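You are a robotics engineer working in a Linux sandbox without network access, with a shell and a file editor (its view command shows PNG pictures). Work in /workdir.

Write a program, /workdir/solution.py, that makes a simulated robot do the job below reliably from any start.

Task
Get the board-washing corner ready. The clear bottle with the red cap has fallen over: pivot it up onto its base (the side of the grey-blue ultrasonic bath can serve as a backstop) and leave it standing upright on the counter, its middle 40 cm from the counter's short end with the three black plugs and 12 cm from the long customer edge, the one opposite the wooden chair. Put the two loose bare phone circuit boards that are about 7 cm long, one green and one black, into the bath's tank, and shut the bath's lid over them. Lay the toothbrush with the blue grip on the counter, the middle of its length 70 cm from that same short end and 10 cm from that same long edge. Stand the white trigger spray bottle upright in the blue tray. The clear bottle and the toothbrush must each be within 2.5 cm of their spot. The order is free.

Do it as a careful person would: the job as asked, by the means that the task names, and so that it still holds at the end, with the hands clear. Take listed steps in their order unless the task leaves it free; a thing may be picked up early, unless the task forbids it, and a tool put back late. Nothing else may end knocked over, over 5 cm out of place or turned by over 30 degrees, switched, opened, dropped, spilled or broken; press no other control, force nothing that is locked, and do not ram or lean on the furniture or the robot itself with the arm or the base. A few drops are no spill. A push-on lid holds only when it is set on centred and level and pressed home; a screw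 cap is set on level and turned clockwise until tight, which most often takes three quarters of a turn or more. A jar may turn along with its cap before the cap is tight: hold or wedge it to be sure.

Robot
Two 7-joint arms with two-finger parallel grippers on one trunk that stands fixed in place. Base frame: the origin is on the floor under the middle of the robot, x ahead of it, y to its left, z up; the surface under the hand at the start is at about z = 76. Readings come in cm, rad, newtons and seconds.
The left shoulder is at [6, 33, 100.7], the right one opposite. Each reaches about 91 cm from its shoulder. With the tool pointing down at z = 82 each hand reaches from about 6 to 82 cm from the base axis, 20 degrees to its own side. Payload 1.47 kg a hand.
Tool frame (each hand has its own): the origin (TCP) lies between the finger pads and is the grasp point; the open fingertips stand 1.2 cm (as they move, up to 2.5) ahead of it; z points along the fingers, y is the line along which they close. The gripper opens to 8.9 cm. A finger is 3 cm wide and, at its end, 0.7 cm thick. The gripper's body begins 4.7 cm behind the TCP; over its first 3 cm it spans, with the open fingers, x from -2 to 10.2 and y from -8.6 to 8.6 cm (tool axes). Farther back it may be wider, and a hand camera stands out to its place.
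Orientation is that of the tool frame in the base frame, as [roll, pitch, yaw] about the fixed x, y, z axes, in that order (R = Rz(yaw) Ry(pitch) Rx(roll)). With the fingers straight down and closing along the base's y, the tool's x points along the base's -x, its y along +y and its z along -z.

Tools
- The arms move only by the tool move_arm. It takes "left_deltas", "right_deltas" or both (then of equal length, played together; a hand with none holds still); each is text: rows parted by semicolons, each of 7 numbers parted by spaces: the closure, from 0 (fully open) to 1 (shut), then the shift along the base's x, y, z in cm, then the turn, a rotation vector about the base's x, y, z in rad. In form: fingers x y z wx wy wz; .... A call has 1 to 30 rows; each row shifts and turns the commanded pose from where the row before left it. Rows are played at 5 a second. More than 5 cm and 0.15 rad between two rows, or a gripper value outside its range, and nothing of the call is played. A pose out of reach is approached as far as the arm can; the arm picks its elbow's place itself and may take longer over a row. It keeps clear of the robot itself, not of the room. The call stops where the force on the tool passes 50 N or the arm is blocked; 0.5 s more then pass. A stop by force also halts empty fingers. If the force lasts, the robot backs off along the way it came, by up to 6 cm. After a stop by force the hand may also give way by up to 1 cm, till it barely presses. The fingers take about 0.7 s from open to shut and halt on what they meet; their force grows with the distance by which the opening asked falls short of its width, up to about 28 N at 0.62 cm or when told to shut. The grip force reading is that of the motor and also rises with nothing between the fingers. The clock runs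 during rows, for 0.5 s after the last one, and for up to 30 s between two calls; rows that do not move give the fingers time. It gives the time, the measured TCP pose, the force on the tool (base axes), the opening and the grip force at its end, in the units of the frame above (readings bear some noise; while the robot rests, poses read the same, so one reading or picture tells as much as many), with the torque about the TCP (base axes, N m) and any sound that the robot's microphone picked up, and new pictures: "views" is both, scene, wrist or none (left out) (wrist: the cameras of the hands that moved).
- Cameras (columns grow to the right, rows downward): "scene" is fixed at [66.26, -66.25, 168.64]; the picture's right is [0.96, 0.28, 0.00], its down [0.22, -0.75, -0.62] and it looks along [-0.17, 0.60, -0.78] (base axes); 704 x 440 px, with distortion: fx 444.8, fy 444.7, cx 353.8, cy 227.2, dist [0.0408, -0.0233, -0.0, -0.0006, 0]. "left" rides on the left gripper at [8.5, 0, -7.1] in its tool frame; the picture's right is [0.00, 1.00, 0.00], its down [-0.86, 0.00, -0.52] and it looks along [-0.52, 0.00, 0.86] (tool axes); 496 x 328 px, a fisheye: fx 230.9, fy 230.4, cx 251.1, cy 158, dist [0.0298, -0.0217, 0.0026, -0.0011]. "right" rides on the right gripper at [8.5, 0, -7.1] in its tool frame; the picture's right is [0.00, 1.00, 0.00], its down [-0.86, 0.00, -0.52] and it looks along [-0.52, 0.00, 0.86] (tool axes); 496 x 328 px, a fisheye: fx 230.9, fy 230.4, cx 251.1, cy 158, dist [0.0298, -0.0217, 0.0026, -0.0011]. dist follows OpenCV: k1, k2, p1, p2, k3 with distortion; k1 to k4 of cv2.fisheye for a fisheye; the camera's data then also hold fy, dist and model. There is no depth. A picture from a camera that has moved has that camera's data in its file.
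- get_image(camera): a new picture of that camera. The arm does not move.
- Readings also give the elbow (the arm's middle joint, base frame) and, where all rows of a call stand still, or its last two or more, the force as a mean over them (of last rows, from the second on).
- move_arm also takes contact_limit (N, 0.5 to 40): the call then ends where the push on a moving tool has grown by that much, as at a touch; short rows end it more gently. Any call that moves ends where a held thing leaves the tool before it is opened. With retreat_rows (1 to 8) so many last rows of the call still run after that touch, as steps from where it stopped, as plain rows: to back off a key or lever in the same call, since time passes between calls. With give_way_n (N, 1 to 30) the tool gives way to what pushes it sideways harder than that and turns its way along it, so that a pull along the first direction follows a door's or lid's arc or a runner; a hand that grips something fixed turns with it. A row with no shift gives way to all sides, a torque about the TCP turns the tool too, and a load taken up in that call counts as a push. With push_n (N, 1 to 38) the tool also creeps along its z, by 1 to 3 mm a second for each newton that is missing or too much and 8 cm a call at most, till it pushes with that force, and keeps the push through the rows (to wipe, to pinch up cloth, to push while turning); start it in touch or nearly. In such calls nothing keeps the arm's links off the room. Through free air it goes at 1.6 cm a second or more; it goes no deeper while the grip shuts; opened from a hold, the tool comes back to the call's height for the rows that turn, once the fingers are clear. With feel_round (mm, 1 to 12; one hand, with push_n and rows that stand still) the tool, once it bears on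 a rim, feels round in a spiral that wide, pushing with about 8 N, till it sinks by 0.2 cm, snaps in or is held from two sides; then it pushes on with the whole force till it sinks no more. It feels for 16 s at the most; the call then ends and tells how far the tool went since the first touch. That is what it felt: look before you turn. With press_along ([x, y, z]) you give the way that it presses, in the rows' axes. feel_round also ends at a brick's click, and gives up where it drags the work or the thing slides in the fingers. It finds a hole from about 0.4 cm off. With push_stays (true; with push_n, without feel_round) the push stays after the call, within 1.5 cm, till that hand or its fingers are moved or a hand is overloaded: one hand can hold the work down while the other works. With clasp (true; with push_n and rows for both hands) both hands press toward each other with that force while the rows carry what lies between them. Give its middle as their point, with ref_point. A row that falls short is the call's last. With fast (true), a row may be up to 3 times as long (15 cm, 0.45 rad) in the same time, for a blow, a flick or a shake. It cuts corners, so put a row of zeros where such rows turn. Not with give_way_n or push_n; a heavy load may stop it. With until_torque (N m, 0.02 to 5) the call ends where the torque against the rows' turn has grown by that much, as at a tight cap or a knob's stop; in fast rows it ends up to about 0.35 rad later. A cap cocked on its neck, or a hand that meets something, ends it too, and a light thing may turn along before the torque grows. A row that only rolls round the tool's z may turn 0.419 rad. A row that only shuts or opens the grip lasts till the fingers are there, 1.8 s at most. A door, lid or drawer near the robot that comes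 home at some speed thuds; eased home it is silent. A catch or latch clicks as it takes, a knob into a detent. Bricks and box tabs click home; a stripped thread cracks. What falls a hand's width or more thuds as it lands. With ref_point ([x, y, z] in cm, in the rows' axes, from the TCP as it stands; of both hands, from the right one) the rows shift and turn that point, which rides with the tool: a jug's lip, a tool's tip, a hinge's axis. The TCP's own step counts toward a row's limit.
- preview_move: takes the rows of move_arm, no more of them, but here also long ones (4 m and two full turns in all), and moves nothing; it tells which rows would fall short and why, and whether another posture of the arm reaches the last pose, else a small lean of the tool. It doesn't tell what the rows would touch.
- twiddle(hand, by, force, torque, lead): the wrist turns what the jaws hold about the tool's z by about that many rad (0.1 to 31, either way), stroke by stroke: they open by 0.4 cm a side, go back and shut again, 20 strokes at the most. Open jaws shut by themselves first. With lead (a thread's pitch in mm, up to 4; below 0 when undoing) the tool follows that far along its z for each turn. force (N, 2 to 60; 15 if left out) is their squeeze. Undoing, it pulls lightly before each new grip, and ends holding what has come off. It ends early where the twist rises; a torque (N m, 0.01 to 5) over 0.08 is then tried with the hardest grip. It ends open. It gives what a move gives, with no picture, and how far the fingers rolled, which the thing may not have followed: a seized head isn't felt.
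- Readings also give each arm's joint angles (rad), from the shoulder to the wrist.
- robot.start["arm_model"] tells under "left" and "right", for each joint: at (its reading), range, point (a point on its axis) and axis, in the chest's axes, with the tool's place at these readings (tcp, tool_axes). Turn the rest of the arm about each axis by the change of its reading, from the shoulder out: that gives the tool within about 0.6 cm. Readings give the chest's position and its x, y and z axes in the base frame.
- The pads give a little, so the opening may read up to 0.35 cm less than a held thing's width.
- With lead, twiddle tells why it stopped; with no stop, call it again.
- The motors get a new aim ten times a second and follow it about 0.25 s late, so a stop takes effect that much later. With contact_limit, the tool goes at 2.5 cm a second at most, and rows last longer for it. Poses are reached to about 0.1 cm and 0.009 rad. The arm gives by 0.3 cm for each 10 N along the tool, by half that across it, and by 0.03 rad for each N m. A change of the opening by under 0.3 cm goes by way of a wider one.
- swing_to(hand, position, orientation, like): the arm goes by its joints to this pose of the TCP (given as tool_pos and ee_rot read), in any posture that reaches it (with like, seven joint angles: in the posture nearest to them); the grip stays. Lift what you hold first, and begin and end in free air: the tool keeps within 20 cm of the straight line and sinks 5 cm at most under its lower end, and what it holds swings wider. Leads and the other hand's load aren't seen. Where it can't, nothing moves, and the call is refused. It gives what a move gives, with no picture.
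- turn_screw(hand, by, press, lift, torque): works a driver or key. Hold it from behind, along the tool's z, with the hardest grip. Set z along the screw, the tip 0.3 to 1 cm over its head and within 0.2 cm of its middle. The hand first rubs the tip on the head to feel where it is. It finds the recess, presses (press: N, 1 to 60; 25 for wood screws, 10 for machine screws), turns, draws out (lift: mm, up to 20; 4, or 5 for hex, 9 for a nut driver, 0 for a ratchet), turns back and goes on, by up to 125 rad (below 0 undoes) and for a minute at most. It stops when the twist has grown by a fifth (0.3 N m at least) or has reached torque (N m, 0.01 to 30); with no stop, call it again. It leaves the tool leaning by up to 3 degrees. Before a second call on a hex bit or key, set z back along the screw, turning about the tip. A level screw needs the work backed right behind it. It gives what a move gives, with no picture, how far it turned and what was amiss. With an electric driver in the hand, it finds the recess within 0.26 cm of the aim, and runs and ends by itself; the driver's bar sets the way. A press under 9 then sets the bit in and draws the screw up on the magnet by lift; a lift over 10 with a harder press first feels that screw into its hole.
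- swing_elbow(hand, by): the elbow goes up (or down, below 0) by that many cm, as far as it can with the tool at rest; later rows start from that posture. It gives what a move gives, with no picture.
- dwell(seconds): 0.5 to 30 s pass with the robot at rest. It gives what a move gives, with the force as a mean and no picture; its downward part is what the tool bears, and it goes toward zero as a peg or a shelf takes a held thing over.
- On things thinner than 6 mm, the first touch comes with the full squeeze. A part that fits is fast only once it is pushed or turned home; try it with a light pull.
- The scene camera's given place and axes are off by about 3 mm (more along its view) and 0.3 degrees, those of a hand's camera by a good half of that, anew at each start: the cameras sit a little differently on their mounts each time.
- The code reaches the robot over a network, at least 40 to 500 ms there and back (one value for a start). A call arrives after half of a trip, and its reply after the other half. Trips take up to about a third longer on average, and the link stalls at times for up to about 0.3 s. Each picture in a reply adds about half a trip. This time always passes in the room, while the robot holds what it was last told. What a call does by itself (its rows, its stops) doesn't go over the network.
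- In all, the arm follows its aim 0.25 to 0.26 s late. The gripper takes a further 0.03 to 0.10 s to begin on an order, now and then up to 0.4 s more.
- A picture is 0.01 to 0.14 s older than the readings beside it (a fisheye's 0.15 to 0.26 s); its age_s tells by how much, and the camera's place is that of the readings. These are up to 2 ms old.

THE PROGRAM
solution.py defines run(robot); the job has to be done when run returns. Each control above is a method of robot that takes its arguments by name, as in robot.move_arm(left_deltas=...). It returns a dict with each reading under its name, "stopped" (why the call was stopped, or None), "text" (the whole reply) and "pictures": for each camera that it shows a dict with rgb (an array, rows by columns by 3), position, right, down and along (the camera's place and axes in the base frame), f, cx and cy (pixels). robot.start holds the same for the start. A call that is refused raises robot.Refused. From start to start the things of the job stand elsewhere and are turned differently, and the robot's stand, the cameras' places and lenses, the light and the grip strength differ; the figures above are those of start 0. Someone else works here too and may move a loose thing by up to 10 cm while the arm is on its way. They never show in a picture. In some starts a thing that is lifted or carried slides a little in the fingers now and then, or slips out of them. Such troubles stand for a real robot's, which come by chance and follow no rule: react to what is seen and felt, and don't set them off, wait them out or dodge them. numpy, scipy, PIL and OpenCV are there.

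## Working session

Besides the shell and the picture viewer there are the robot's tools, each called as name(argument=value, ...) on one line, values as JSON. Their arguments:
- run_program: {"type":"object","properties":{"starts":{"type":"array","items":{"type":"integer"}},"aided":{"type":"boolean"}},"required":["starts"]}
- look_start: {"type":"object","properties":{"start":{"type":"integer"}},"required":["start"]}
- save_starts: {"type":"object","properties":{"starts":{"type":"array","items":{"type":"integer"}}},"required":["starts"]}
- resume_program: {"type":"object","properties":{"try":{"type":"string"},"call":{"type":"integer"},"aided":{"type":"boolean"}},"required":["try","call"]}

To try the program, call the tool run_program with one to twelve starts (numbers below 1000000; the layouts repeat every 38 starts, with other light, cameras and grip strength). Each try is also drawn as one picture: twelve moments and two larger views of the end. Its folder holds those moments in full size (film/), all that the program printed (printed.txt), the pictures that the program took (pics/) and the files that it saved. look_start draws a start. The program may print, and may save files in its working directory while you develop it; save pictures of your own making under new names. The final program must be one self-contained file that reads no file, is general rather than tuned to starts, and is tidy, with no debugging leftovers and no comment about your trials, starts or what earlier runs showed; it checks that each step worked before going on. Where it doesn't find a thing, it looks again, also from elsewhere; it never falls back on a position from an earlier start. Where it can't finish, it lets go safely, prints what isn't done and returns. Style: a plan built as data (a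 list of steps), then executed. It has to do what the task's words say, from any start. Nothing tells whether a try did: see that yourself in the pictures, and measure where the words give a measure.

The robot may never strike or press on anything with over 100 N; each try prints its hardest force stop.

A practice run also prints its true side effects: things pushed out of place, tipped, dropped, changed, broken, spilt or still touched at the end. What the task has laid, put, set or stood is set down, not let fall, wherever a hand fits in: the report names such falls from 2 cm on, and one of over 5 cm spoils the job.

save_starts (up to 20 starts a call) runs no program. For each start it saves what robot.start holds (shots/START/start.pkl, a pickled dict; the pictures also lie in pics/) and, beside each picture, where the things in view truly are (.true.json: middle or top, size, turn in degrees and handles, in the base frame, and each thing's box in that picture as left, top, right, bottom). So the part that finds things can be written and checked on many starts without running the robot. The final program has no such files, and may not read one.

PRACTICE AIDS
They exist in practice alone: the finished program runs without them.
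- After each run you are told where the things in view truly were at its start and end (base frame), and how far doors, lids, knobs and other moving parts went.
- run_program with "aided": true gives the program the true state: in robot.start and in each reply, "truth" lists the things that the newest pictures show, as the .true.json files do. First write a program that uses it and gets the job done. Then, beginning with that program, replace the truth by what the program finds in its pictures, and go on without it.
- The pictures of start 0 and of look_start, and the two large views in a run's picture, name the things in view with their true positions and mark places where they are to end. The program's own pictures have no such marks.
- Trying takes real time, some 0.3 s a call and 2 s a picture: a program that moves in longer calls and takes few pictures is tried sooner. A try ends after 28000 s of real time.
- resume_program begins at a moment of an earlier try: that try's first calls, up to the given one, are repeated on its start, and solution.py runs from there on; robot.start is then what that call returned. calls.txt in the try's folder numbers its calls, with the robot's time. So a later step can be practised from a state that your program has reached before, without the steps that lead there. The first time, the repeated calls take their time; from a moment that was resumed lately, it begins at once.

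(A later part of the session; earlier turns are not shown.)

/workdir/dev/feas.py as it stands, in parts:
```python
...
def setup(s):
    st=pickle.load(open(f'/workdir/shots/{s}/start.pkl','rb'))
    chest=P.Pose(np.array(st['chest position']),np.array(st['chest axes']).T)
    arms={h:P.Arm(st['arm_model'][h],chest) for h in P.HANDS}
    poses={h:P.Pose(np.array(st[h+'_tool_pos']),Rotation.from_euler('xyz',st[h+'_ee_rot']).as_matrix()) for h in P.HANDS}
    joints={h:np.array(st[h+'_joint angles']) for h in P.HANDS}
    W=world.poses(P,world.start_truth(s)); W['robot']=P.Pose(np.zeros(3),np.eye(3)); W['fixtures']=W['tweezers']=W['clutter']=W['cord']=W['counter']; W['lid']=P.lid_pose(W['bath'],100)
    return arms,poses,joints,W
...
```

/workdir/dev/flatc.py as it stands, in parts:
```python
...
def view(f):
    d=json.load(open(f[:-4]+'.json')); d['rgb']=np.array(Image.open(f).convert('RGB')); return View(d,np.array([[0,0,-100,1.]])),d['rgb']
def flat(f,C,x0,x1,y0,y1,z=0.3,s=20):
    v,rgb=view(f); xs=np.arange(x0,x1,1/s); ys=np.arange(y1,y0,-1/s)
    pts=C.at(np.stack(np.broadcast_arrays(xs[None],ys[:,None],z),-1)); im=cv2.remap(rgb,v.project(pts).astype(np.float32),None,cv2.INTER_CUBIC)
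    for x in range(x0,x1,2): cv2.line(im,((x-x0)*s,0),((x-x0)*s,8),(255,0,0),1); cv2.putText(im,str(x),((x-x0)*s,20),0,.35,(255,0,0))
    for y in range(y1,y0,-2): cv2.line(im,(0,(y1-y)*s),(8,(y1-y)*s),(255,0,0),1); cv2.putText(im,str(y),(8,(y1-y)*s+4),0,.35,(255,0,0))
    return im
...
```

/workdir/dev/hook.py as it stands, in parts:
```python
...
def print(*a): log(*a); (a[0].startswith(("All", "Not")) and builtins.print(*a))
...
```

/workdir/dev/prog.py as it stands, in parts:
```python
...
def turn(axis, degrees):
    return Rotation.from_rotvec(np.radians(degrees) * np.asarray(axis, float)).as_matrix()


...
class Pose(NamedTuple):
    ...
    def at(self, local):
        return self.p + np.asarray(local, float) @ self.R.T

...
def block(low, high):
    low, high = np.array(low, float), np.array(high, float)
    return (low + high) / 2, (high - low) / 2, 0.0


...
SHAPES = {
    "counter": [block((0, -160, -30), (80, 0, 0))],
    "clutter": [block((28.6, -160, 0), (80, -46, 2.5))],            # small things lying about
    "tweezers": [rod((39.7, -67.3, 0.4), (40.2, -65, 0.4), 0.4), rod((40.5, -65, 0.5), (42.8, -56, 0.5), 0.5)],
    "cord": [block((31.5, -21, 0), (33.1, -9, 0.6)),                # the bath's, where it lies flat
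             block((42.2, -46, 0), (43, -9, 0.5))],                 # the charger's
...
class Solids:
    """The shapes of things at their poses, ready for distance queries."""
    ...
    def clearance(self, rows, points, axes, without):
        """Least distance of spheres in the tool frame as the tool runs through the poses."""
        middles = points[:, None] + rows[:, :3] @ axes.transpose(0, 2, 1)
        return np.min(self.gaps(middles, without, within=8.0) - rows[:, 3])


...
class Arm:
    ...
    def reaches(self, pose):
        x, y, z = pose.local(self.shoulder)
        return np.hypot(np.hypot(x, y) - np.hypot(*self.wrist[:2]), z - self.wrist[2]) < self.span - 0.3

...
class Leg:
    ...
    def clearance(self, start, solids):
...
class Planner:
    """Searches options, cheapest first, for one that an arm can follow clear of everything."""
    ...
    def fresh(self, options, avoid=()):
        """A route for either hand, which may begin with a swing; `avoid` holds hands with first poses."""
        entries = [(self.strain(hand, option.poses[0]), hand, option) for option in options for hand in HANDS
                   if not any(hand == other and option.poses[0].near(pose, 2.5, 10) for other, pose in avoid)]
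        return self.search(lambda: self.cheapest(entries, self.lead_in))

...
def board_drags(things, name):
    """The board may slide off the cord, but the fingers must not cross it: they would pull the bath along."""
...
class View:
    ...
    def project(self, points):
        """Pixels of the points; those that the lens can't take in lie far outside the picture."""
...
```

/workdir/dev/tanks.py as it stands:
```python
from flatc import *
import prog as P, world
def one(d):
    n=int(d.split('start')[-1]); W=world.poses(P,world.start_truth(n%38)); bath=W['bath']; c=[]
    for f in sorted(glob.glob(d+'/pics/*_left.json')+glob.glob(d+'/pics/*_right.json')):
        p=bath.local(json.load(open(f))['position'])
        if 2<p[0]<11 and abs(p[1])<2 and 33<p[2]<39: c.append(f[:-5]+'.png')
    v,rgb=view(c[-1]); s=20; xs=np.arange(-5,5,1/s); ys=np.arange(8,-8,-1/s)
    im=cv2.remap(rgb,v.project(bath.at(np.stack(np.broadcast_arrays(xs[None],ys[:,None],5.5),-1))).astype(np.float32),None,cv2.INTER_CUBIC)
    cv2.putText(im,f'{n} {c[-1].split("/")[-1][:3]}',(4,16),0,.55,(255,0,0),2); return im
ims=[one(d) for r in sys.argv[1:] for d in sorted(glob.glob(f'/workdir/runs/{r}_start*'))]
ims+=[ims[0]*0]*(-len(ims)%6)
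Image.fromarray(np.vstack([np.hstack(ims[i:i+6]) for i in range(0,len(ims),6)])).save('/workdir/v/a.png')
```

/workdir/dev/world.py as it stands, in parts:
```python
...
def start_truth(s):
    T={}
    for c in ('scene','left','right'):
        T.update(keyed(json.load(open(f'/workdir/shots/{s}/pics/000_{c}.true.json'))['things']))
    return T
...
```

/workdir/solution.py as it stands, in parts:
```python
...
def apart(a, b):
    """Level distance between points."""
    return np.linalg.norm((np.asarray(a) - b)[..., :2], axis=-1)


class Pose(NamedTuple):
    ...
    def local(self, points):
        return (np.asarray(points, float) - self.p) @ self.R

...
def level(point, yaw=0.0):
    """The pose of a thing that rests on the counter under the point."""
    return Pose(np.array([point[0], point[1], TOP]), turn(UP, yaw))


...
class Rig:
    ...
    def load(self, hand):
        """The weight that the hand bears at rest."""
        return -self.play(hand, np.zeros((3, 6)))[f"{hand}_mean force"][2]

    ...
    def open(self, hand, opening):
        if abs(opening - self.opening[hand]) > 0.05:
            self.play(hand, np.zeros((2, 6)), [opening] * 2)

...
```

View /workdir/v/a.png

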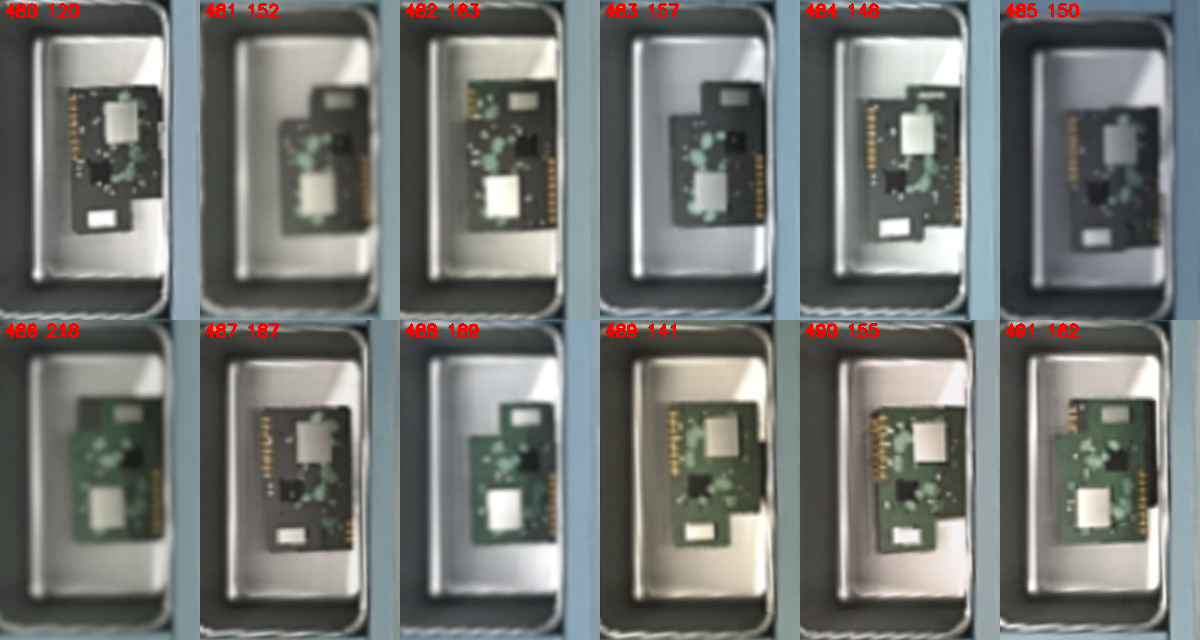

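run_program(starts=[529,530,531,494,495,496,497,498,499,500,501,502])

```text
start 529: the program ran to its end; ended at 434 s after 183 calls; force stops 0; side effects: none; picture: runs/050_start529/film.png
truly, at the start (base frame, cm): bath fluid bottle middle [57.8, 14.9, 79.2], turned 90.0 degrees; customer side top [52.5, -33.0, 76.0], turned 90.0 degrees; corroded green phone board middle [64.5, 37.5, 76.1], turned -112.0 degrees; ultrasonic tank top [73.5, 15.0, 81.3], turned 90.0 degrees; corroded black phone board middle [43.6, 36.4, 76.1], turned -62.0 degrees; bath lid middle [67.2, 15.0, 91.7], turned to 100.0 degrees (shut 0.0, open 100.0); board brush middle [77.5, -20.0, 76.8], turned 82.0 degrees; alcohol spray middle [60.5, -32.7, 89.5], turned 114.0 degrees; blue parts tray top [46.1, -4.2, 76.3], turned 174.0 degrees; lid middle [48.6, 14.9, 79.1], turned 90.0 degrees; alcohol spray trigger middle [62.0, -36.1, 98.5], turned to -0.0 degrees (shut 0.0, open 20.0); blue parts tray middle [46.1, -4.2, 76.8], turned 174.0 degrees; ultrasonic bath plug middle [72.0, 40.9, 87.5], turned 0.0 degrees
truly, at the end (base frame, cm): bath fluid bottle middle [52.0, 6.9, 85.9], turned -156.0 degrees; customer side top [52.5, -33.0, 76.0], turned 90.0 degrees; corroded green phone board middle [74.3, 15.1, 81.8], turned 92.0 degrees; ultrasonic tank top [73.3, 15.0, 81.3], turned 91.0 degrees; corroded black phone board middle [73.9, 14.9, 81.5], turned -86.0 degrees; bath lid middle [73.7, 15.0, 86.3], turned to -0.0 degrees (shut 0.0, open 100.0); board brush middle [50.9, -22.0, 76.8], turned 173.0 degrees; alcohol spray middle [46.5, -4.3, 89.9], turned 177.0 degrees; blue parts tray top [46.1, -4.2, 76.3], turned 174.0 degrees
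truly, parts that move: bath lid turns from 0 (shut) to 100 (open) degrees: 100 at the start, -0 to 100 on the way, -0 at the end; alcohol spray trigger turns from 0 (shut) to 20 (open) degrees: -0 at the start, -0 to -0 on the way, -0 at the end; bath start key slides from 0 (shut) to 2 (open) mm: -0 at the start, -0 to -0 on the way, -0 at the end; warmer key slides from 0 (shut) to 2 (open) mm: -0 at the start, -0 to -0 on the way, -0 at the end; tweezer leg turns from 0 (shut) to 3 (open) degrees: -0 at the start, -0 to -0 on the way, -0 at the end
put the green board into the tank if it lies free: no free way to handle the green board was found
shut the lid: the left arm stopped in row 1 (left hand): the held thing left the tool; the commanded pose is now the measured one
All steps are done.

start 530: the program ran to its end; ended at 392 s after 165 calls; force stops 0; side effects: none; picture: runs/050_start530/film.png
truly, at the start (base frame, cm): bath fluid bottle middle [57.8, 24.9, 79.2], turned 90.0 degrees; customer side top [52.5, -23.0, 76.0], turned 90.0 degrees; corroded green phone board middle [52.8, 43.0, 76.1], turned -159.0 degrees; ultrasonic tank top [73.5, 25.0, 81.3], turned 90.0 degrees; corroded black phone board middle [62.8, 45.6, 76.1], turned -63.0 degrees; bath lid middle [67.2, 25.0, 91.7], turned to 100.0 degrees (shut 0.0, open 100.0); board brush middle [77.5, -10.0, 76.8], turned 82.0 degrees; alcohol spray middle [58.6, -40.4, 89.5], turned 139.0 degrees; blue parts tray top [61.2, -10.1, 76.3], turned 102.0 degrees; lid middle [48.6, 24.9, 79.1], turned 90.0 degrees; blue parts tray middle [61.2, -10.1, 76.8], turned 102.0 degrees; alcohol spray trigger middle [61.4, -42.8, 98.5], turned to -0.0 degrees (shut 0.0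, open 20.0)
truly, at the end (base frame, cm): bath fluid bottle middle [51.9, 17.0, 85.9], turned 4.0 degrees; customer side top [52.5, -23.0, 76.0], turned 90.0 degrees; ultrasonic tank top [73.5, 25.0, 81.3], turned 90.0 degrees; bath lid middle [74.0, 25.0, 86.3], turned to -0.0 degrees (shut 0.0, open 100.0); board brush middle [50.1, -12.7, 76.8], turned 82.0 degrees; alcohol spray middle [61.5, -10.9, 89.9], turned 103.0 degrees; blue parts tray top [61.2, -10.1, 76.3], turned 102.0 degrees
truly, parts that move: bath lid turns from 0 (shut) to 100 (open) degrees: 100 at the start, -0 to 100 on the way, -0 at the end; alcohol spray trigger turns from 0 (shut) to 20 (open) degrees: -0 at the start, -0 to -0 on the way, -0 at the end; bath start key slides from 0 (shut) to 2 (open) mm: -0 at the start, -0 to -0 on the way, -0 at the end; warmer key slides from 0 (shut) to 2 (open) mm: -0 at the start, -0 to -0 on the way, -0 at the end; tweezer leg turns from 0 (shut) to 3 (open) degrees: -0 at the start, -0 to -0 on the way, -0 at the end
All steps are done.

start 531: the program ran to its end; ended at 579 s after 223 calls; force stops 0; side effects: none; picture: runs/050_start531/film.png
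truly, at the start (base frame, cm): bath fluid bottle middle [57.8, 19.9, 79.2], turned 90.0 degrees; customer side top [52.5, -28.0, 76.0], turned 90.0 degrees; corroded green phone board middle [50.9, 27.0, 76.1], turned 1.0 degrees; ultrasonic tank top [73.5, 20.0, 81.3], turned 90.0 degrees; corroded black phone board middle [63.4, 40.1, 76.1], turned -37.0 degrees; bath lid middle [67.2, 20.0, 91.7], turned to 100.0 degrees (shut 0.0, open 100.0); board brush middle [77.5, -15.0, 76.8], turned 82.0 degrees; alcohol spray middle [46.3, -64.6, 89.5], turned 24.0 degrees; blue parts tray top [62.1, -5.1, 76.3], turned -90.0 degrees; lid middle [48.6, 19.9, 79.1], turned 90.0 degrees; blue parts tray middle [62.1, -5.1, 76.8], turned -90.0 degrees
truly, at the end (base frame, cm): bath fluid bottle middle [51.8, 11.9, 85.9], turned 6.0 degrees; customer side top [52.5, -28.0, 76.0], turned 90.0 degrees; bath lid middle [74.0, 20.0, 86.3], turned to -0.0 degrees (shut 0.0, open 100.0); board brush middle [50.2, -18.3, 76.8], turned 103.0 degrees; alcohol spray middle [62.1, -5.2, 89.9], turned 96.0 degrees; blue parts tray top [62.1, -5.1, 76.3], turned -90.0 degrees
truly, parts that move: bath lid turns from 0 (shut) to 100 (open) degrees: 100 at the start, -0 to 100 on the way, -0 at the end; alcohol spray trigger turns from 0 (shut) to 20 (open) degrees: -0 at the start, -0 to -0 on the way, -0 at the end; bath start key slides from 0 (shut) to 2 (open) mm: -0 at the start, -0 to -0 on the way, -0 at the end; warmer key slides from 0 (shut) to 2 (open) mm: -0 at the start, -0 to -0 on the way, -0 at the end; tweezer leg turns from 0 (shut) to 3 (open) degrees: -0 at the start, -0 to -0 on the way, -0 at the end; fan key slides from 0 (shut) to 2 (open) mm: -0 at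 the start, -0 to -0 on the way, -0 at the end
put the green board into the tank if it lies free: the left arm stopped in row 9 (left hand): the held thing left the tool; the commanded pose is now the measured one
put the black board into the tank if it lies free: the left arm stopped in row 12 (left hand): the held thing left the tool; the commanded pose is now the measured one
put the black board into the tank if it lies free: the left arm stopped in row 8 (left hand): the held thing left the tool; the commanded pose is now the measured one
put the black board into the tank if it lies free: the black board has fallen into the tank
All steps are done.

start 494: the program ran to its end; ended at 479 s after 187 calls; force stops 0; side effects: none; picture: runs/050_start494/film.png
truly, at the start (base frame, cm): bath fluid bottle middle [52.3, 18.2, 79.4], turned 92.0 degrees; customer side top [47.5, -28.0, 76.0], turned 90.0 degrees; corroded green phone board middle [44.3, 39.2, 76.1], turned -21.0 degrees; corroded black phone board middle [57.5, 20.0, 76.1], turned -14.0 degrees; bath lid middle [62.2, 20.0, 91.7], turned to 100.0 degrees (shut 0.0, open 100.0); board brush middle [72.5, -15.0, 76.8], turned 82.0 degrees; alcohol spray middle [43.5, -43.8, 89.5], turned 55.0 degrees; blue parts tray top [57.0, -12.0, 76.3], turned 90.0 degrees; lid middle [43.1, 18.2, 78.9], turned 92.0 degrees; alcohol spray trigger middle [41.4, -46.8, 98.5], turned to -0.0 degrees (shut 0.0, open 20.0); blue parts tray middle [57.0, -12.0, 76.8], turned 90.0 degrees
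truly, at the end (base frame, cm): bath fluid bottle middle [47.3, 11.7, 85.9], turned 165.0 degrees; customer side top [47.5, -28.0, 76.0], turned 90.0 degrees; bath lid middle [68.9, 20.0, 86.3], turned to -0.0 degrees (shut 0.0, open 100.0); board brush middle [44.9, -18.2, 76.8], turned 82.0 degrees; alcohol spray middle [57.5, -12.4, 89.9], turned 86.0 degrees; blue parts tray top [57.0, -12.0, 76.3], turned 90.0 degrees
truly, parts that move: bath lid turns from 0 (shut) to 100 (open) degrees: 100 at the start, -0 to 100 on the way, -0 at the end; alcohol spray trigger turns from 0 (shut) to 20 (open) degrees: -0 at the start, -0 to -0 on the way, -0 at the end; bath start key slides from 0 (shut) to 2 (open) mm: -0 at the start, -0 to -0 on the way, -0 at the end; warmer key slides from 0 (shut) to 2 (open) mm: -0 at the start, -0 to -0 on the way, -0 at the end; tweezer leg turns from 0 (shut) to 3 (open) degrees: -0 at the start, -0 to -0 on the way, -0 at the end
put the black board into the tank if it lies free: the black board or the open tank is not in sight
All steps are done.

start 495: the program ran to its end; ended at 468 s after 177 calls; force stops 0; side effects: none; picture: runs/050_start495/film.png
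truly, at the start (base frame, cm): bath fluid bottle middle [57.8, 14.9, 79.2], turned 90.0 degrees; customer side top [52.5, -33.0, 76.0], turned 90.0 degrees; corroded green phone board middle [44.3, 25.6, 76.1], turned 96.0 degrees; ultrasonic tank top [73.5, 15.0, 81.3], turned 90.0 degrees; corroded black phone board middle [53.5, 34.1, 76.1], turned 156.0 degrees; bath lid middle [67.2, 15.0, 91.7], turned to 100.0 degrees (shut 0.0, open 100.0); board brush middle [77.5, -20.0, 76.8], turned 82.0 degrees; alcohol spray middle [53.8, -67.0, 89.5], turned -140.0 degrees; blue parts tray top [62.0, -17.0, 76.3], turned 90.0 degrees; lid middle [48.6, 14.9, 79.1], turned 90.0 degrees; blue parts tray middle [62.0, -17.0, 76.8], turned 90.0 degrees
truly, at the end (base frame, cm): bath fluid bottle middle [52.1, 6.8, 85.9], turned -158.0 degrees; customer side top [52.5, -33.0, 76.0], turned 90.0 degrees; bath lid middle [74.0, 15.0, 86.3], turned to -0.0 degrees (shut 0.0, open 100.0); board brush middle [50.6, -23.2, 76.8], turned 82.0 degrees; alcohol spray middle [61.7, -16.6, 89.9], turned -94.0 degrees; blue parts tray top [62.0, -17.0, 76.3], turned 90.0 degrees
truly, parts that move: bath lid turns from 0 (shut) to 100 (open) degrees: 100 at the start, -0 to 100 on the way, -0 at the end; alcohol spray trigger turns from 0 (shut) to 20 (open) degrees: -0 at the start, -0 to -0 on the way, -0 at the end; bath start key slides from 0 (shut) to 2 (open) mm: -0 at the start, -0 to -0 on the way, -0 at the end; warmer key slides from 0 (shut) to 2 (open) mm: -0 at the start, -0 to -0 on the way, -0 at the end; tweezer leg turns from 0 (shut) to 3 (open) degrees: -0 at the start, -0 to -0 on the way, -0 at the end; fan key slides from 0 (shut) to 2 (open) mm: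 -0 at the start, -0 to -0 on the way, -0 at the end
put the green board into the tank if it lies free: the fingers did not get hold of the green board
All steps are done.

start 496: the program ran to its end; ended at 417 s after 163 calls; force stops 0; side effects: none; picture: runs/050_start496/film.png
truly, at the start (base frame, cm): bath fluid bottle middle [52.8, 14.9, 79.2], turned 90.0 degrees; customer side top [47.5, -33.0, 76.0], turned 90.0 degrees; corroded green phone board middle [44.9, 31.6, 76.1], turned -76.0 degrees; ultrasonic tank top [68.5, 15.0, 81.3], turned 90.0 degrees; corroded black phone board middle [52.7, 26.3, 76.1], turned -141.0 degrees; bath lid middle [62.2, 15.0, 91.7], turned to 100.0 degrees (shut 0.0, open 100.0); board brush middle [72.5, -20.0, 76.8], turned 82.0 degrees; alcohol spray middle [46.6, -42.6, 89.5], turned -132.0 degrees; blue parts tray top [56.1, -13.3, 76.3], turned 108.0 degrees; alcohol spray trigger middle [49.0, -39.9, 98.5], turned to -0.0 degrees (shut 0.0, open 20.0); lid middle [43.6, 14.9, 79.1], turned 90.0 degrees; blue parts tray middle [56.1, -13.3, 76.8], turned 108.0 degrees
truly, at the end (base frame, cm): bath fluid bottle middle [47.0, 6.8, 85.9], turned 5.0 degrees; customer side top [47.5, -33.0, 76.0], turned 90.0 degrees; bath lid middle [69.0, 15.0, 86.3], turned to -0.0 degrees (shut 0.0, open 100.0); board brush middle [45.3, -23.4, 76.8], turned 82.0 degrees; alcohol spray middle [56.5, -12.8, 89.9], turned -69.0 degrees; blue parts tray top [56.1, -13.3, 76.3], turned 108.0 degrees
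truly, parts that move: bath lid turns from 0 (shut) to 100 (open) degrees: 100 at the start, -0 to 100 on the way, -0 at the end; alcohol spray trigger turns from 0 (shut) to 20 (open) degrees: -0 at the start, -0 to -0 on the way, -0 at the end; bath start key slides from 0 (shut) to 2 (open) mm: -0 at the start, -0 to -0 on the way, -0 at the end; warmer key slides from 0 (shut) to 2 (open) mm: -0 at the start, -0 to -0 on the way, -0 at the end; tweezer leg turns from 0 (shut) to 3 (open) degrees: -0 at the start, -0 to -0 on the way, -0 at the end
All steps are done.

start 497: the program ran to its end; ended at 447 s after 207 calls; force stops 0; side effects: none; picture: runs/050_start497/film.png
truly, at the start (base frame, cm): bath fluid bottle middle [42.7, 23.0, 79.2], turned 90.0 degrees; customer side top [37.5, -23.0, 76.0], turned 90.0 degrees; corroded green phone board middle [41.0, 46.7, 76.1], turned -50.0 degrees; ultrasonic tank top [58.6, 25.0, 81.3], turned 90.0 degrees; corroded black phone board middle [34.6, 25.8, 76.1], turned 138.0 degrees; bath lid middle [52.3, 25.0, 91.7], turned to 99.8 degrees (shut 0.0, open 100.0); board brush middle [62.5, -10.0, 76.8], turned 82.0 degrees; alcohol spray middle [40.2, -50.8, 89.5], turned -136.0 degrees; blue parts tray top [47.0, -7.0, 76.3], turned 90.0 degrees; lid middle [33.6, 23.0, 79.1], turned 90.0 degrees; ultrasonic bath middle [58.6, 22.3, 80.9], turned 90.0 degrees; bath start key middle [61.2, 14.3, 83.1], slid to -0.0 (shut 0.0, open 0.2); ultrasonic bath plug middle [57.0, 50.9, 87.5], turned 0.0 degrees; blue parts tray middle [47.0, -7.0, 76.8], turned 90.0 degrees; ultrasonic bath cord middle [57.5, 43.7, 78.0]; blue phone battery middle [56.5, 2.5, 76.3], turned 104.0 degrees
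truly, at the end (base frame, cm): bath fluid bottle middle [37.3, 17.0, 85.9], turned -24.0 degrees; customer side top [37.5, -23.0, 76.0], turned 90.0 degrees; bath lid middle [59.1, 25.0, 86.3], turned to -0.0 degrees (shut 0.0, open 100.0); board brush middle [35.3, -12.9, 76.8], turned 82.0 degrees; alcohol spray middle [47.1, -6.9, 89.9], turned 94.0 degrees; blue parts tray top [47.0, -7.0, 76.3], turned 90.0 degrees; ultrasonic bath plug middle [57.0, 50.9, 87.5], turned 0.0 degrees
truly, parts that move: bath lid turns from 0 (shut) to 100 (open) degrees: 99.8 at the start, -0 to 99.8 on the way, -0 at the end; bath start key slides from 0 (shut) to 2 (open) mm: -0 at the start, -0 to -0 on the way, -0 at the end; alcohol spray trigger turns from 0 (shut) to 20 (open) degrees: -0 at the start, -0 to -0 on the way, -0 at the end; warmer key slides from 0 (shut) to 2 (open) mm: -0 at the start, -0 to -0 on the way, -0 at the end; tweezer leg turns from 0 (shut) to 3 (open) degrees: -0 at the start, -0 to -0 on the way, -0 at the end
put the black board into the tank if it lies free: no free way to handle the black board was found
stand the spray bottle in the tray: the sprayer has slid down in the fingers or met something
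All steps are done.

start 498: the program ran to its end; ended at 452 s after 189 calls; force stops 0; side effects: none; picture: runs/050_start498/film.png
truly, at the start (base frame, cm): bath fluid bottle middle [57.8, 19.9, 79.2], turned 90.0 degrees; customer side top [52.5, -28.0, 76.0], turned 90.0 degrees; corroded green phone board middle [46.1, 39.2, 76.1], turned -139.0 degrees; ultrasonic tank top [73.5, 20.0, 81.3], turned 90.0 degrees; corroded black phone board middle [55.1, 35.7, 76.1], turned -157.0 degrees; bath lid middle [67.2, 20.0, 91.7], turned to 100.0 degrees (shut 0.0, open 100.0); board brush middle [77.5, -15.0, 76.8], turned 82.0 degrees; alcohol spray middle [45.4, -41.3, 89.5], turned 115.0 degrees; blue parts tray top [60.6, -11.5, 76.3], turned -82.0 degrees; lid middle [48.6, 19.9, 79.1], turned 90.0 degrees; alcohol spray trigger middle [47.0, -44.6, 98.5], turned to -0.0 degrees (shut 0.0, open 20.0); blue parts tray middle [60.6, -11.5, 76.8], turned -82.0 degrees
truly, at the end (base frame, cm): bath fluid bottle middle [52.2, 11.8, 85.9], turned 5.0 degrees; customer side top [52.5, -28.0, 76.0], turned 90.0 degrees; corroded green phone board middle [74.2, 20.1, 81.5], turned -88.0 degrees; ultrasonic tank top [73.5, 20.0, 81.3], turned 90.0 degrees; corroded black phone board middle [73.4, 39.3, 76.6], turned 141.0 degrees; bath lid middle [67.2, 20.0, 91.7], turned to 100.0 degrees (shut 0.0, open 100.0); board brush middle [50.2, -18.4, 76.8], turned 83.0 degrees; alcohol spray middle [60.2, -12.3, 89.9], turned 101.0 degrees; blue parts tray top [60.6, -11.5, 76.3], turned -82.0 degrees
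truly, parts that move: bath lid turns from 0 (shut) to 100 (open) degrees: 100 at the start, 100 to 100 on the way, 100 at the end; alcohol spray trigger turns from 0 (shut) to 20 (open) degrees: -0 at the start, -0 to -0 on the way, -0 at the end; bath start key slides from 0 (shut) to 2 (open) mm: -0 at the start, -0 to -0 on the way, -0 at the end; warmer key slides from 0 (shut) to 2 (open) mm: -0 at the start, -0 to -0 on the way, -0 at the end; tweezer leg turns from 0 (shut) to 3 (open) degrees: -0 at the start, -0 to -0 on the way, -0 at the end
put the black board into the tank if it lies free: the left arm stopped in row 11 (left hand): the held thing left the tool; the commanded pose is now the measured one
put the black board into the tank if it lies free: no free way to handle the black board was found
put the black board into the tank: no free way to handle the black board was found
shut the lid: a board is still outside the tank
stand the spray bottle in the tray: the sprayer slipped from the fingers
put the black board into the tank if it lies free: no free way to handle the black board was found
put the black board into the tank: no free way to handle the black board was found
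shut the lid: a board is still outside the tank
put the black board into the tank if it lies free: no free way to handle the black board was found
put the black board into the tank: no free way to handle the black board was found
shut the lid: a board is still outside the tank
Not done: put the black board into the tank; shut the lid

start 499: the program ran to its end; ended at 643 s after 240 calls; force stops 0; side effects: none; picture: runs/050_start499/film.png
truly, at the start (base frame, cm): bath fluid bottle middle [52.7, 19.7, 79.2], turned 90.0 degrees; customer side top [47.5, -28.0, 76.0], turned 90.0 degrees; corroded green phone board middle [45.3, 21.6, 76.1], turned -21.0 degrees; ultrasonic tank top [68.5, 20.0, 81.3], turned 90.0 degrees; corroded black phone board middle [52.2, 28.7, 76.1], turned -176.0 degrees; bath lid middle [62.2, 20.0, 91.7], turned to 100.0 degrees (shut 0.0, open 100.0); board brush middle [72.5, -15.0, 76.8], turned 82.0 degrees; alcohol spray middle [39.2, -50.0, 89.5], turned 4.0 degrees; blue parts tray top [55.7, -8.6, 76.3], turned -73.0 degrees; lid middle [43.6, 19.7, 79.1], turned 90.0 degrees; alcohol spray trigger middle [35.5, -50.3, 98.5], turned to -0.0 degrees (shut 0.0, open 20.0); blue parts tray middle [55.7, -8.6, 76.8], turned -73.0 degrees
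truly, at the end (base frame, cm): bath fluid bottle middle [47.0, 12.0, 85.9], turned 5.0 degrees; customer side top [47.5, -28.0, 76.0], turned 90.0 degrees; bath lid middle [69.0, 20.0, 86.3], turned to -0.0 degrees (shut 0.0, open 100.0); board brush middle [45.0, -17.8, 76.8], turned 77.0 degrees; alcohol spray middle [56.1, -9.0, 89.9], turned 103.0 degrees; blue parts tray top [55.7, -8.6, 76.3], turned -73.0 degrees
truly, parts that move: bath lid turns from 0 (shut) to 100 (open) degrees: 100 at the start, -0 to 100 on the way, -0 at the end; alcohol spray trigger turns from 0 (shut) to 20 (open) degrees: -0 at the start, -0 to -0 on the way, -0 at the end; bath start key slides from 0 (shut) to 2 (open) mm: -0 at the start, -0 to -0 on the way, -0 at the end; warmer key slides from 0 (shut) to 2 (open) mm: -0 at the start, -0 to -0 on the way, -0 at the end; tweezer leg turns from 0 (shut) to 3 (open) degrees: -0 at the start, -0 to -0 on the way, -0 at the end
put the green board into the tank if it lies free: no free way to handle the green board was found
put the black board into the tank if it lies free: the left arm stopped in row 5 (left hand): the held thing left the tool; the commanded pose is now the measured one
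put the black board into the tank if it lies free: the black board has fallen into the tank
put the green board into the tank: the left arm stopped in row 8 (left hand): the held thing left the tool; the commanded pose is now the measured one
put the green board into the tank: the green board has fallen into the tank
lay the toothbrush on its spot: the right arm stopped in row 10 (right hand): the held thing left the tool; the commanded pose is now the measured one
All steps are done.

start 500: the program ran to its end; ended at 462 s after 192 calls; force stops 0; side effects: none; picture: runs/050_start500/film.png
truly, at the start (base frame, cm): bath fluid bottle middle [52.8, 14.9, 79.2], turned 90.0 degrees; customer side top [47.5, -33.0, 76.0], turned 90.0 degrees; corroded green phone board middle [56.8, 21.0, 76.1], turned 161.0 degrees; ultrasonic tank top [68.5, 15.0, 81.3], turned 90.0 degrees; corroded black phone board middle [54.4, 31.8, 76.1], turned 1.0 degrees; bath lid middle [62.2, 15.0, 91.7], turned to 100.0 degrees (shut 0.0, open 100.0); board brush middle [72.5, -20.0, 76.8], turned 82.0 degrees; alcohol spray middle [47.7, -72.3, 89.5], turned -165.0 degrees; blue parts tray top [57.0, -17.0, 76.3], turned 90.0 degrees; lid middle [43.6, 14.9, 79.1], turned 90.0 degrees; blue parts tray middle [57.0, -17.0, 76.8], turned 90.0 degrees; black phone battery middle [66.0, -17.5, 76.3], turned 86.0 degrees
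truly, at the end (base frame, cm): bath fluid bottle middle [47.2, 6.5, 85.9], turned 3.0 degrees; customer side top [47.5, -33.0, 76.0], turned 90.0 degrees; bath lid middle [69.0, 15.0, 86.3], turned to -0.0 degrees (shut 0.0, open 100.0); board brush middle [45.0, -23.3, 76.8], turned 83.0 degrees; alcohol spray middle [57.3, -17.6, 89.9], turned 88.0 degrees; blue parts tray top [57.0, -17.0, 76.3], turned 90.0 degrees
truly, parts that move: bath lid turns from 0 (shut) to 100 (open) degrees: 100 at the start, -0 to 100 on the way, -0 at the end; alcohol spray trigger turns from 0 (shut) to 20 (open) degrees: -0 at the start, -0 to -0 on the way, -0 at the end; bath start key slides from 0 (shut) to 2 (open) mm: -0 at the start, -0 to -0 on the way, -0 at the end; warmer key slides from 0 (shut) to 2 (open) mm: -0 at the start, -0 to -0 on the way, -0 at the end; tweezer leg turns from 0 (shut) to 3 (open) degrees: -0 at the start, -0 to -0 on the way, -0 at the end; fan key slides from 0 (shut) to 2 (open) mm: -0 at the start, -0 to -0 on the way, -0 at the end
put the green board into the tank if it lies free: no free way to handle the green board was found
put the black board into the tank if it lies free: the fingers did not get hold of the black board
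All steps are done.

start 501: the program ran to its end; ended at 469 s after 187 calls; force stops 0; side effects: none; picture: runs/050_start501/film.png
truly, at the start (base frame, cm): bath fluid bottle middle [56.2, 10.1, 79.2], turned 97.0 degrees; customer side top [52.5, -33.0, 76.0], turned 90.0 degrees; corroded green phone board middle [57.9, 18.1, 76.1], turned 113.0 degrees; ultrasonic tank top [73.5, 15.0, 81.3], turned 90.0 degrees; corroded black phone board middle [44.6, 17.6, 76.1], turned 118.0 degrees; bath lid middle [67.2, 15.0, 91.7], turned to 100.0 degrees (shut 0.0, open 100.0); board brush middle [77.5, -20.0, 76.8], turned 82.0 degrees; alcohol spray middle [51.7, -68.1, 89.5], turned 135.0 degrees; blue parts tray top [62.0, -17.0, 76.3], turned 90.0 degrees; lid middle [47.1, 9.0, 79.1], turned 97.0 degrees; blue parts tray middle [62.0, -17.0, 76.8], turned 90.0 degrees
truly, at the end (base frame, cm): bath fluid bottle middle [52.3, 6.8, 85.9], turned 153.0 degrees; customer side top [52.5, -33.0, 76.0], turned 90.0 degrees; bath lid middle [74.0, 15.0, 86.3], turned to -0.0 degrees (shut 0.0, open 100.0); board brush middle [50.2, -23.1, 76.8], turned 83.0 degrees; alcohol spray middle [62.9, -16.3, 89.9], turned -89.0 degrees; blue parts tray top [62.0, -17.0, 76.3], turned 90.0 degrees
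truly, parts that move: bath lid turns from 0 (shut) to 100 (open) degrees: 100 at the start, -0 to 100 on the way, -0 at the end; alcohol spray trigger turns from 0 (shut) to 20 (open) degrees: -0 at the start, -0 to -0 on the way, -0 at the end; bath start key slides from 0 (shut) to 2 (open) mm: -0 at the start, -0 to -0 on the way, -0 at the end; warmer key slides from 0 (shut) to 2 (open) mm: -0 at the start, -0 to -0 on the way, -0 at the end; tweezer leg turns from 0 (shut) to 3 (open) degrees: -0 at the start, -0 to -0 on the way, -0 at the end; fan key slides from 0 (shut) to 2 (open) mm: -0 at the start, -0 to -0 on the way, -0 at the end
put the green board into the tank if it lies free: no free way to handle the green board was found
All steps are done.

start 502: the program ran to its end; ended at 431 s after 170 calls; force stops 0; side effects: none; picture: runs/050_start502/film.png
truly, at the start (base frame, cm): bath fluid bottle middle [47.8, 19.9, 79.2], turned 90.0 degrees; customer side top [42.5, -28.0, 76.0], turned 90.0 degrees; corroded green phone board middle [33.6, 25.4, 76.1], turned -111.0 degrees; ultrasonic tank top [63.5, 20.0, 81.3], turned 90.0 degrees; corroded black phone board middle [43.7, 28.3, 76.1], turned -156.0 degrees; bath lid middle [57.2, 20.0, 91.7], turned to 100.0 degrees (shut 0.0, open 100.0); board brush middle [67.5, -15.0, 76.8], turned 82.0 degrees; alcohol spray middle [46.2, -39.9, 89.5], turned -173.0 degrees; blue parts tray top [51.7, -20.9, 76.3], turned -81.0 degrees; alcohol spray trigger middle [49.8, -39.4, 98.5], turned to -0.0 degrees (shut 0.0, open 20.0); lid middle [38.6, 19.9, 79.1], turned 90.0 degrees; blue parts tray middle [51.7, -20.9, 76.8], turned -81.0 degrees; ultrasonic bath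 middle [63.5, 17.3, 80.9], turned 90.0 degrees; bath start key middle [66.1, 9.3, 83.1], slid to -0.0 (shut 0.0, open 0.2); ultrasonic bath plug middle [62.0, 45.9, 87.5], turned 0.0 degrees; black phone battery middle [61.0, -12.5, 76.3], turned 86.0 degrees
truly, at the end (base frame, cm): bath fluid bottle middle [42.1, 12.0, 85.9], turned 4.0 degrees; customer side top [42.5, -28.0, 76.0], turned 90.0 degrees; bath lid middle [64.0, 20.0, 86.3], turned to -0.0 degrees (shut 0.0, open 100.0); board brush middle [40.0, -18.1, 76.8], turned 82.0 degrees; alcohol spray middle [51.4, -21.6, 89.9], turned 101.0 degrees; blue parts tray top [51.7, -20.9, 76.3], turned -81.0 degrees
truly, parts that move: bath lid turns from 0 (shut) to 100 (open) degrees: 100 at the start, -0 to 100 on the way, -0 at the end; alcohol spray trigger turns from 0 (shut) to 20 (open) degrees: -0 at the start, -0 to -0 on the way, -0 at the end; bath start key slides from 0 (shut) to 2 (open) mm: -0 at the start, -0 to -0 on the way, -0 at the end; warmer key slides from 0 (shut) to 2 (open) mm: -0 at the start, -0 to -0 on the way, -0 at the end; tweezer leg turns from 0 (shut) to 3 (open) degrees: -0 at the start, -0 to -0 on the way, -0 at the end
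All steps are done.
```

```bash
cd /workdir; export OMP_NUM_THREADS=1; cmp solution.py dev/solution_050.py; python3 dev/tanks.py 050; cp v/a.png v/t.png; cat > /tmp/p.py <<'E'
import sys; sys.path.insert(0,'/workdir/dev')
from flatc import *
C=level((40,52),0); fs=sorted(glob.glob('/workdir/runs/050_start498/pics/*_left.json'))
near=sorted((apart(C.local(json.load(open(f))['position']),(30,-15,0)),f) for f in fs[4:]); print([(round(a),f[-13:]) for a,f in near[:4]])
a=[flat(f[:-5]+'.png',C,20,50,-30,0) for _,f in near[:2]]
t=np.array(Image.open('/workdir/v/t.png'))
Image.fromarray(np.vstack([t,np.hstack(a)])).save('/workdir/v/a.png')
E
python3 /tmp/p.py
```

```text
[(12, '059_left.json'), (19, '200_left.json'), (19, '119_left.json'), (20, '207_left.json')]
```

View /workdir/v/a.png

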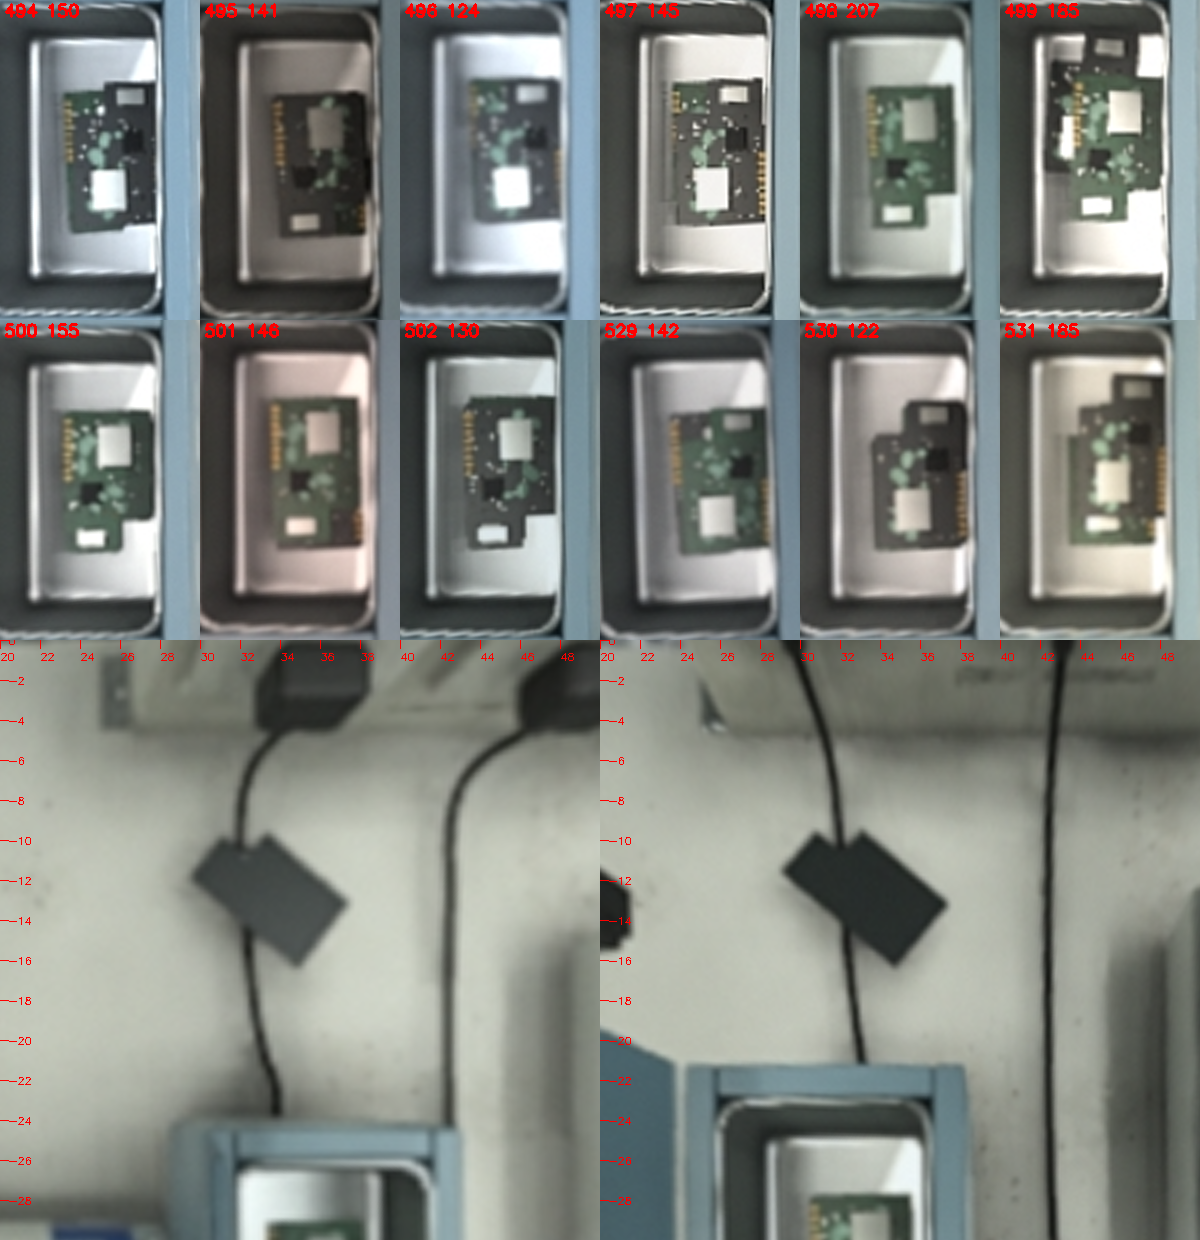

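```bash
cd /workdir; export OMP_NUM_THREADS=1 OPENBLAS_NUM_THREADS=1
cat > /tmp/t2.py <<'E'
import sys; sys.path.insert(0,'/workdir/dev')
from flatc import *
import prog as P, world
rows=[]
for n in (500,502,530):
    d=f'/workdir/runs/050_start{n}'; bath=world.poses(P,world.start_truth(n%38))['bath']; ims=[]
    for f in sorted(glob.glob(d+'/pics/*_left.json')):
        p=bath.local(json.load(open(f))['position'])
        if 2<p[0]<12 and abs(p[1])<2 and 30<p[2]<39:
            v,rgb=view(f[:-5]+'.png'); s=16; xs=np.arange(-5,5,1/s); ys=np.arange(8,-8,-1/s)
            im=cv2.remap(rgb,v.project(bath.at(np.stack(np.broadcast_arrays(xs[None],ys[:,None],5.5),-1))).astype(np.float32),None,cv2.INTER_CUBIC)
            cv2.putText(im,f'{n} {f[-13:-10]}',(4,16),0,.55,(255,0,0),2); ims.append(im)
    rows+=ims
Image.fromarray(np.hstack(rows)).save('/workdir/v/a.png')
# end positions as reported: counter top, bottle, brush
E_={529:((52.5,-33),(52.0,6.9),(50.9,-22.0)),530:((52.5,-23),(51.9,17.0),(50.1,-12.7)),531:((52.5,-28),(51.8,11.9),(50.2,-18.3)),494:((47.5,-28),(47.3,11.7),(44.9,-18.2)),495:((52.5,-33),(52.1,6.8),(50.6,-23.2)),496:((47.5,-33),(47.0,6.8),(45.3,-23.4)),497:((37.5,-23),(37.3,17.0),(35.3,-12.9)),498:((52.5,-28),(52.2,11.8),(50.2,-18.4)),499:((47.5,-28),(47.0,12.0),(45.0,-17.8)),500:((47.5,-33),(47.2,6.5),(45.0,-23.3)),501:((52.5,-33),(52.3,6.8),(50.2,-23.1)),502:((42.5,-28),(42.1,12.0),(40.0,-18.1))}
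for n,(t,b,r) in E_.items():
    c=np.add(t,(-12.5,80)); print(n,'bottle off %.1f brush off %.1f'%(np.hypot(*(b-c-(12,-40))),np.hypot(*(r-c-(10,-70)))))
E
python3 /tmp/t2.py
cat > /tmp/p498.py <<'E'
import sys; sys.path.insert(0,'/workdir/dev')
from feas import *
import collections
arms,poses,joints,W=setup(4); C=W['counter']; W['bottle']=P.level(C.at(P.BOTTLE_SPOT)); W.pop('green board'); n='black board'
b=P.level((73.4,39.3),141); W[n]=P.Pose(b.p,b.R@P.turn(P.X,180))
for fine in (0,1):
    if fine:
        F=P.SHAPES['fixtures']; F[3:4]=[P.block((x-2.2,-8.3,8.7),(x+2.2,-5,14.2)) for x in (32,42.5,53)]+[P.block((31.3,-9,0),(32.6,-5,9))]
    print(fine,[(l,bool(P.Planner(arms,poses,joints,P.Solids(W)).fresh(o(W,n)))) for l,o in (('T',P.tank_options),('S',P.shift_options),('D',P.board_drags))])
    S=P.Solids(W); cnt=collections.Counter(); pl=P.Planner(arms,poses,joints,S); pl.cramped=True; a=arms['left']
    for o in P.board_drags(W,n):
        if C.local(o.poses[-1].at((0,0,2.4)))[0]>31.5: continue
        if not a.reaches(o.poses[-1]): cnt['far']+=1; continue
        bl=[k+':'+m for k,leg in o.legs.items() for m in W if leg.clearance(o.poses[0],P.Solids({m:W[m]}))<.15]
        cnt[' '.join(bl) or ('look far' if not a.reaches(o.poses[0]) else 'free')]+=1
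    print(cnt.most_common(9))
E
python3 /tmp/p498.py
```

```text
529 bottle off 0.1 brush off 1.3
530 bottle off 0.1 brush off 0.3
531 bottle off 0.2 brush off 0.4
494 bottle off 0.4 brush off 0.2
495 bottle off 0.2 brush off 0.6
496 bottle off 0.2 brush off 0.5
497 bottle off 0.3 brush off 0.3
498 bottle off 0.3 brush off 0.4
499 bottle off 0.0 brush off 0.2
500 bottle off 0.5 brush off 0.3
501 bottle off 0.4 brush off 0.2
502 bottle off 0.1 brush off 0.1
0 [('T', False), ('S', False), ('D', False)]
[('far', 48), ('look:fixtures reach:fixtures', 19), ('reach:fixtures', 12), ('look:fixtures reach:fixtures reach:cord', 10), ('free', 5), ('reach:fixtures reach:cord', 3), ('look:lid reach:bath reach:lid', 3), ('look:fixtures reach:counter reach:fixtures', 3), ('look:lid reach:fixtures reach:lid', 2)]
1 [('T', False), ('S', False), ('D', False)]
[('far', 48), ('look:fixtures reach:fixtures', 17), ('reach:fixtures', 11), ('look:fixtures reach:fixtures reach:cord', 8), ('free', 8), ('reach:fixtures reach:cord', 5), ('look:lid reach:bath reach:lid', 3), ('look:fixtures reach:counter reach:fixtures', 3), ('look:lid reach:fixtures reach:lid', 2)]
```

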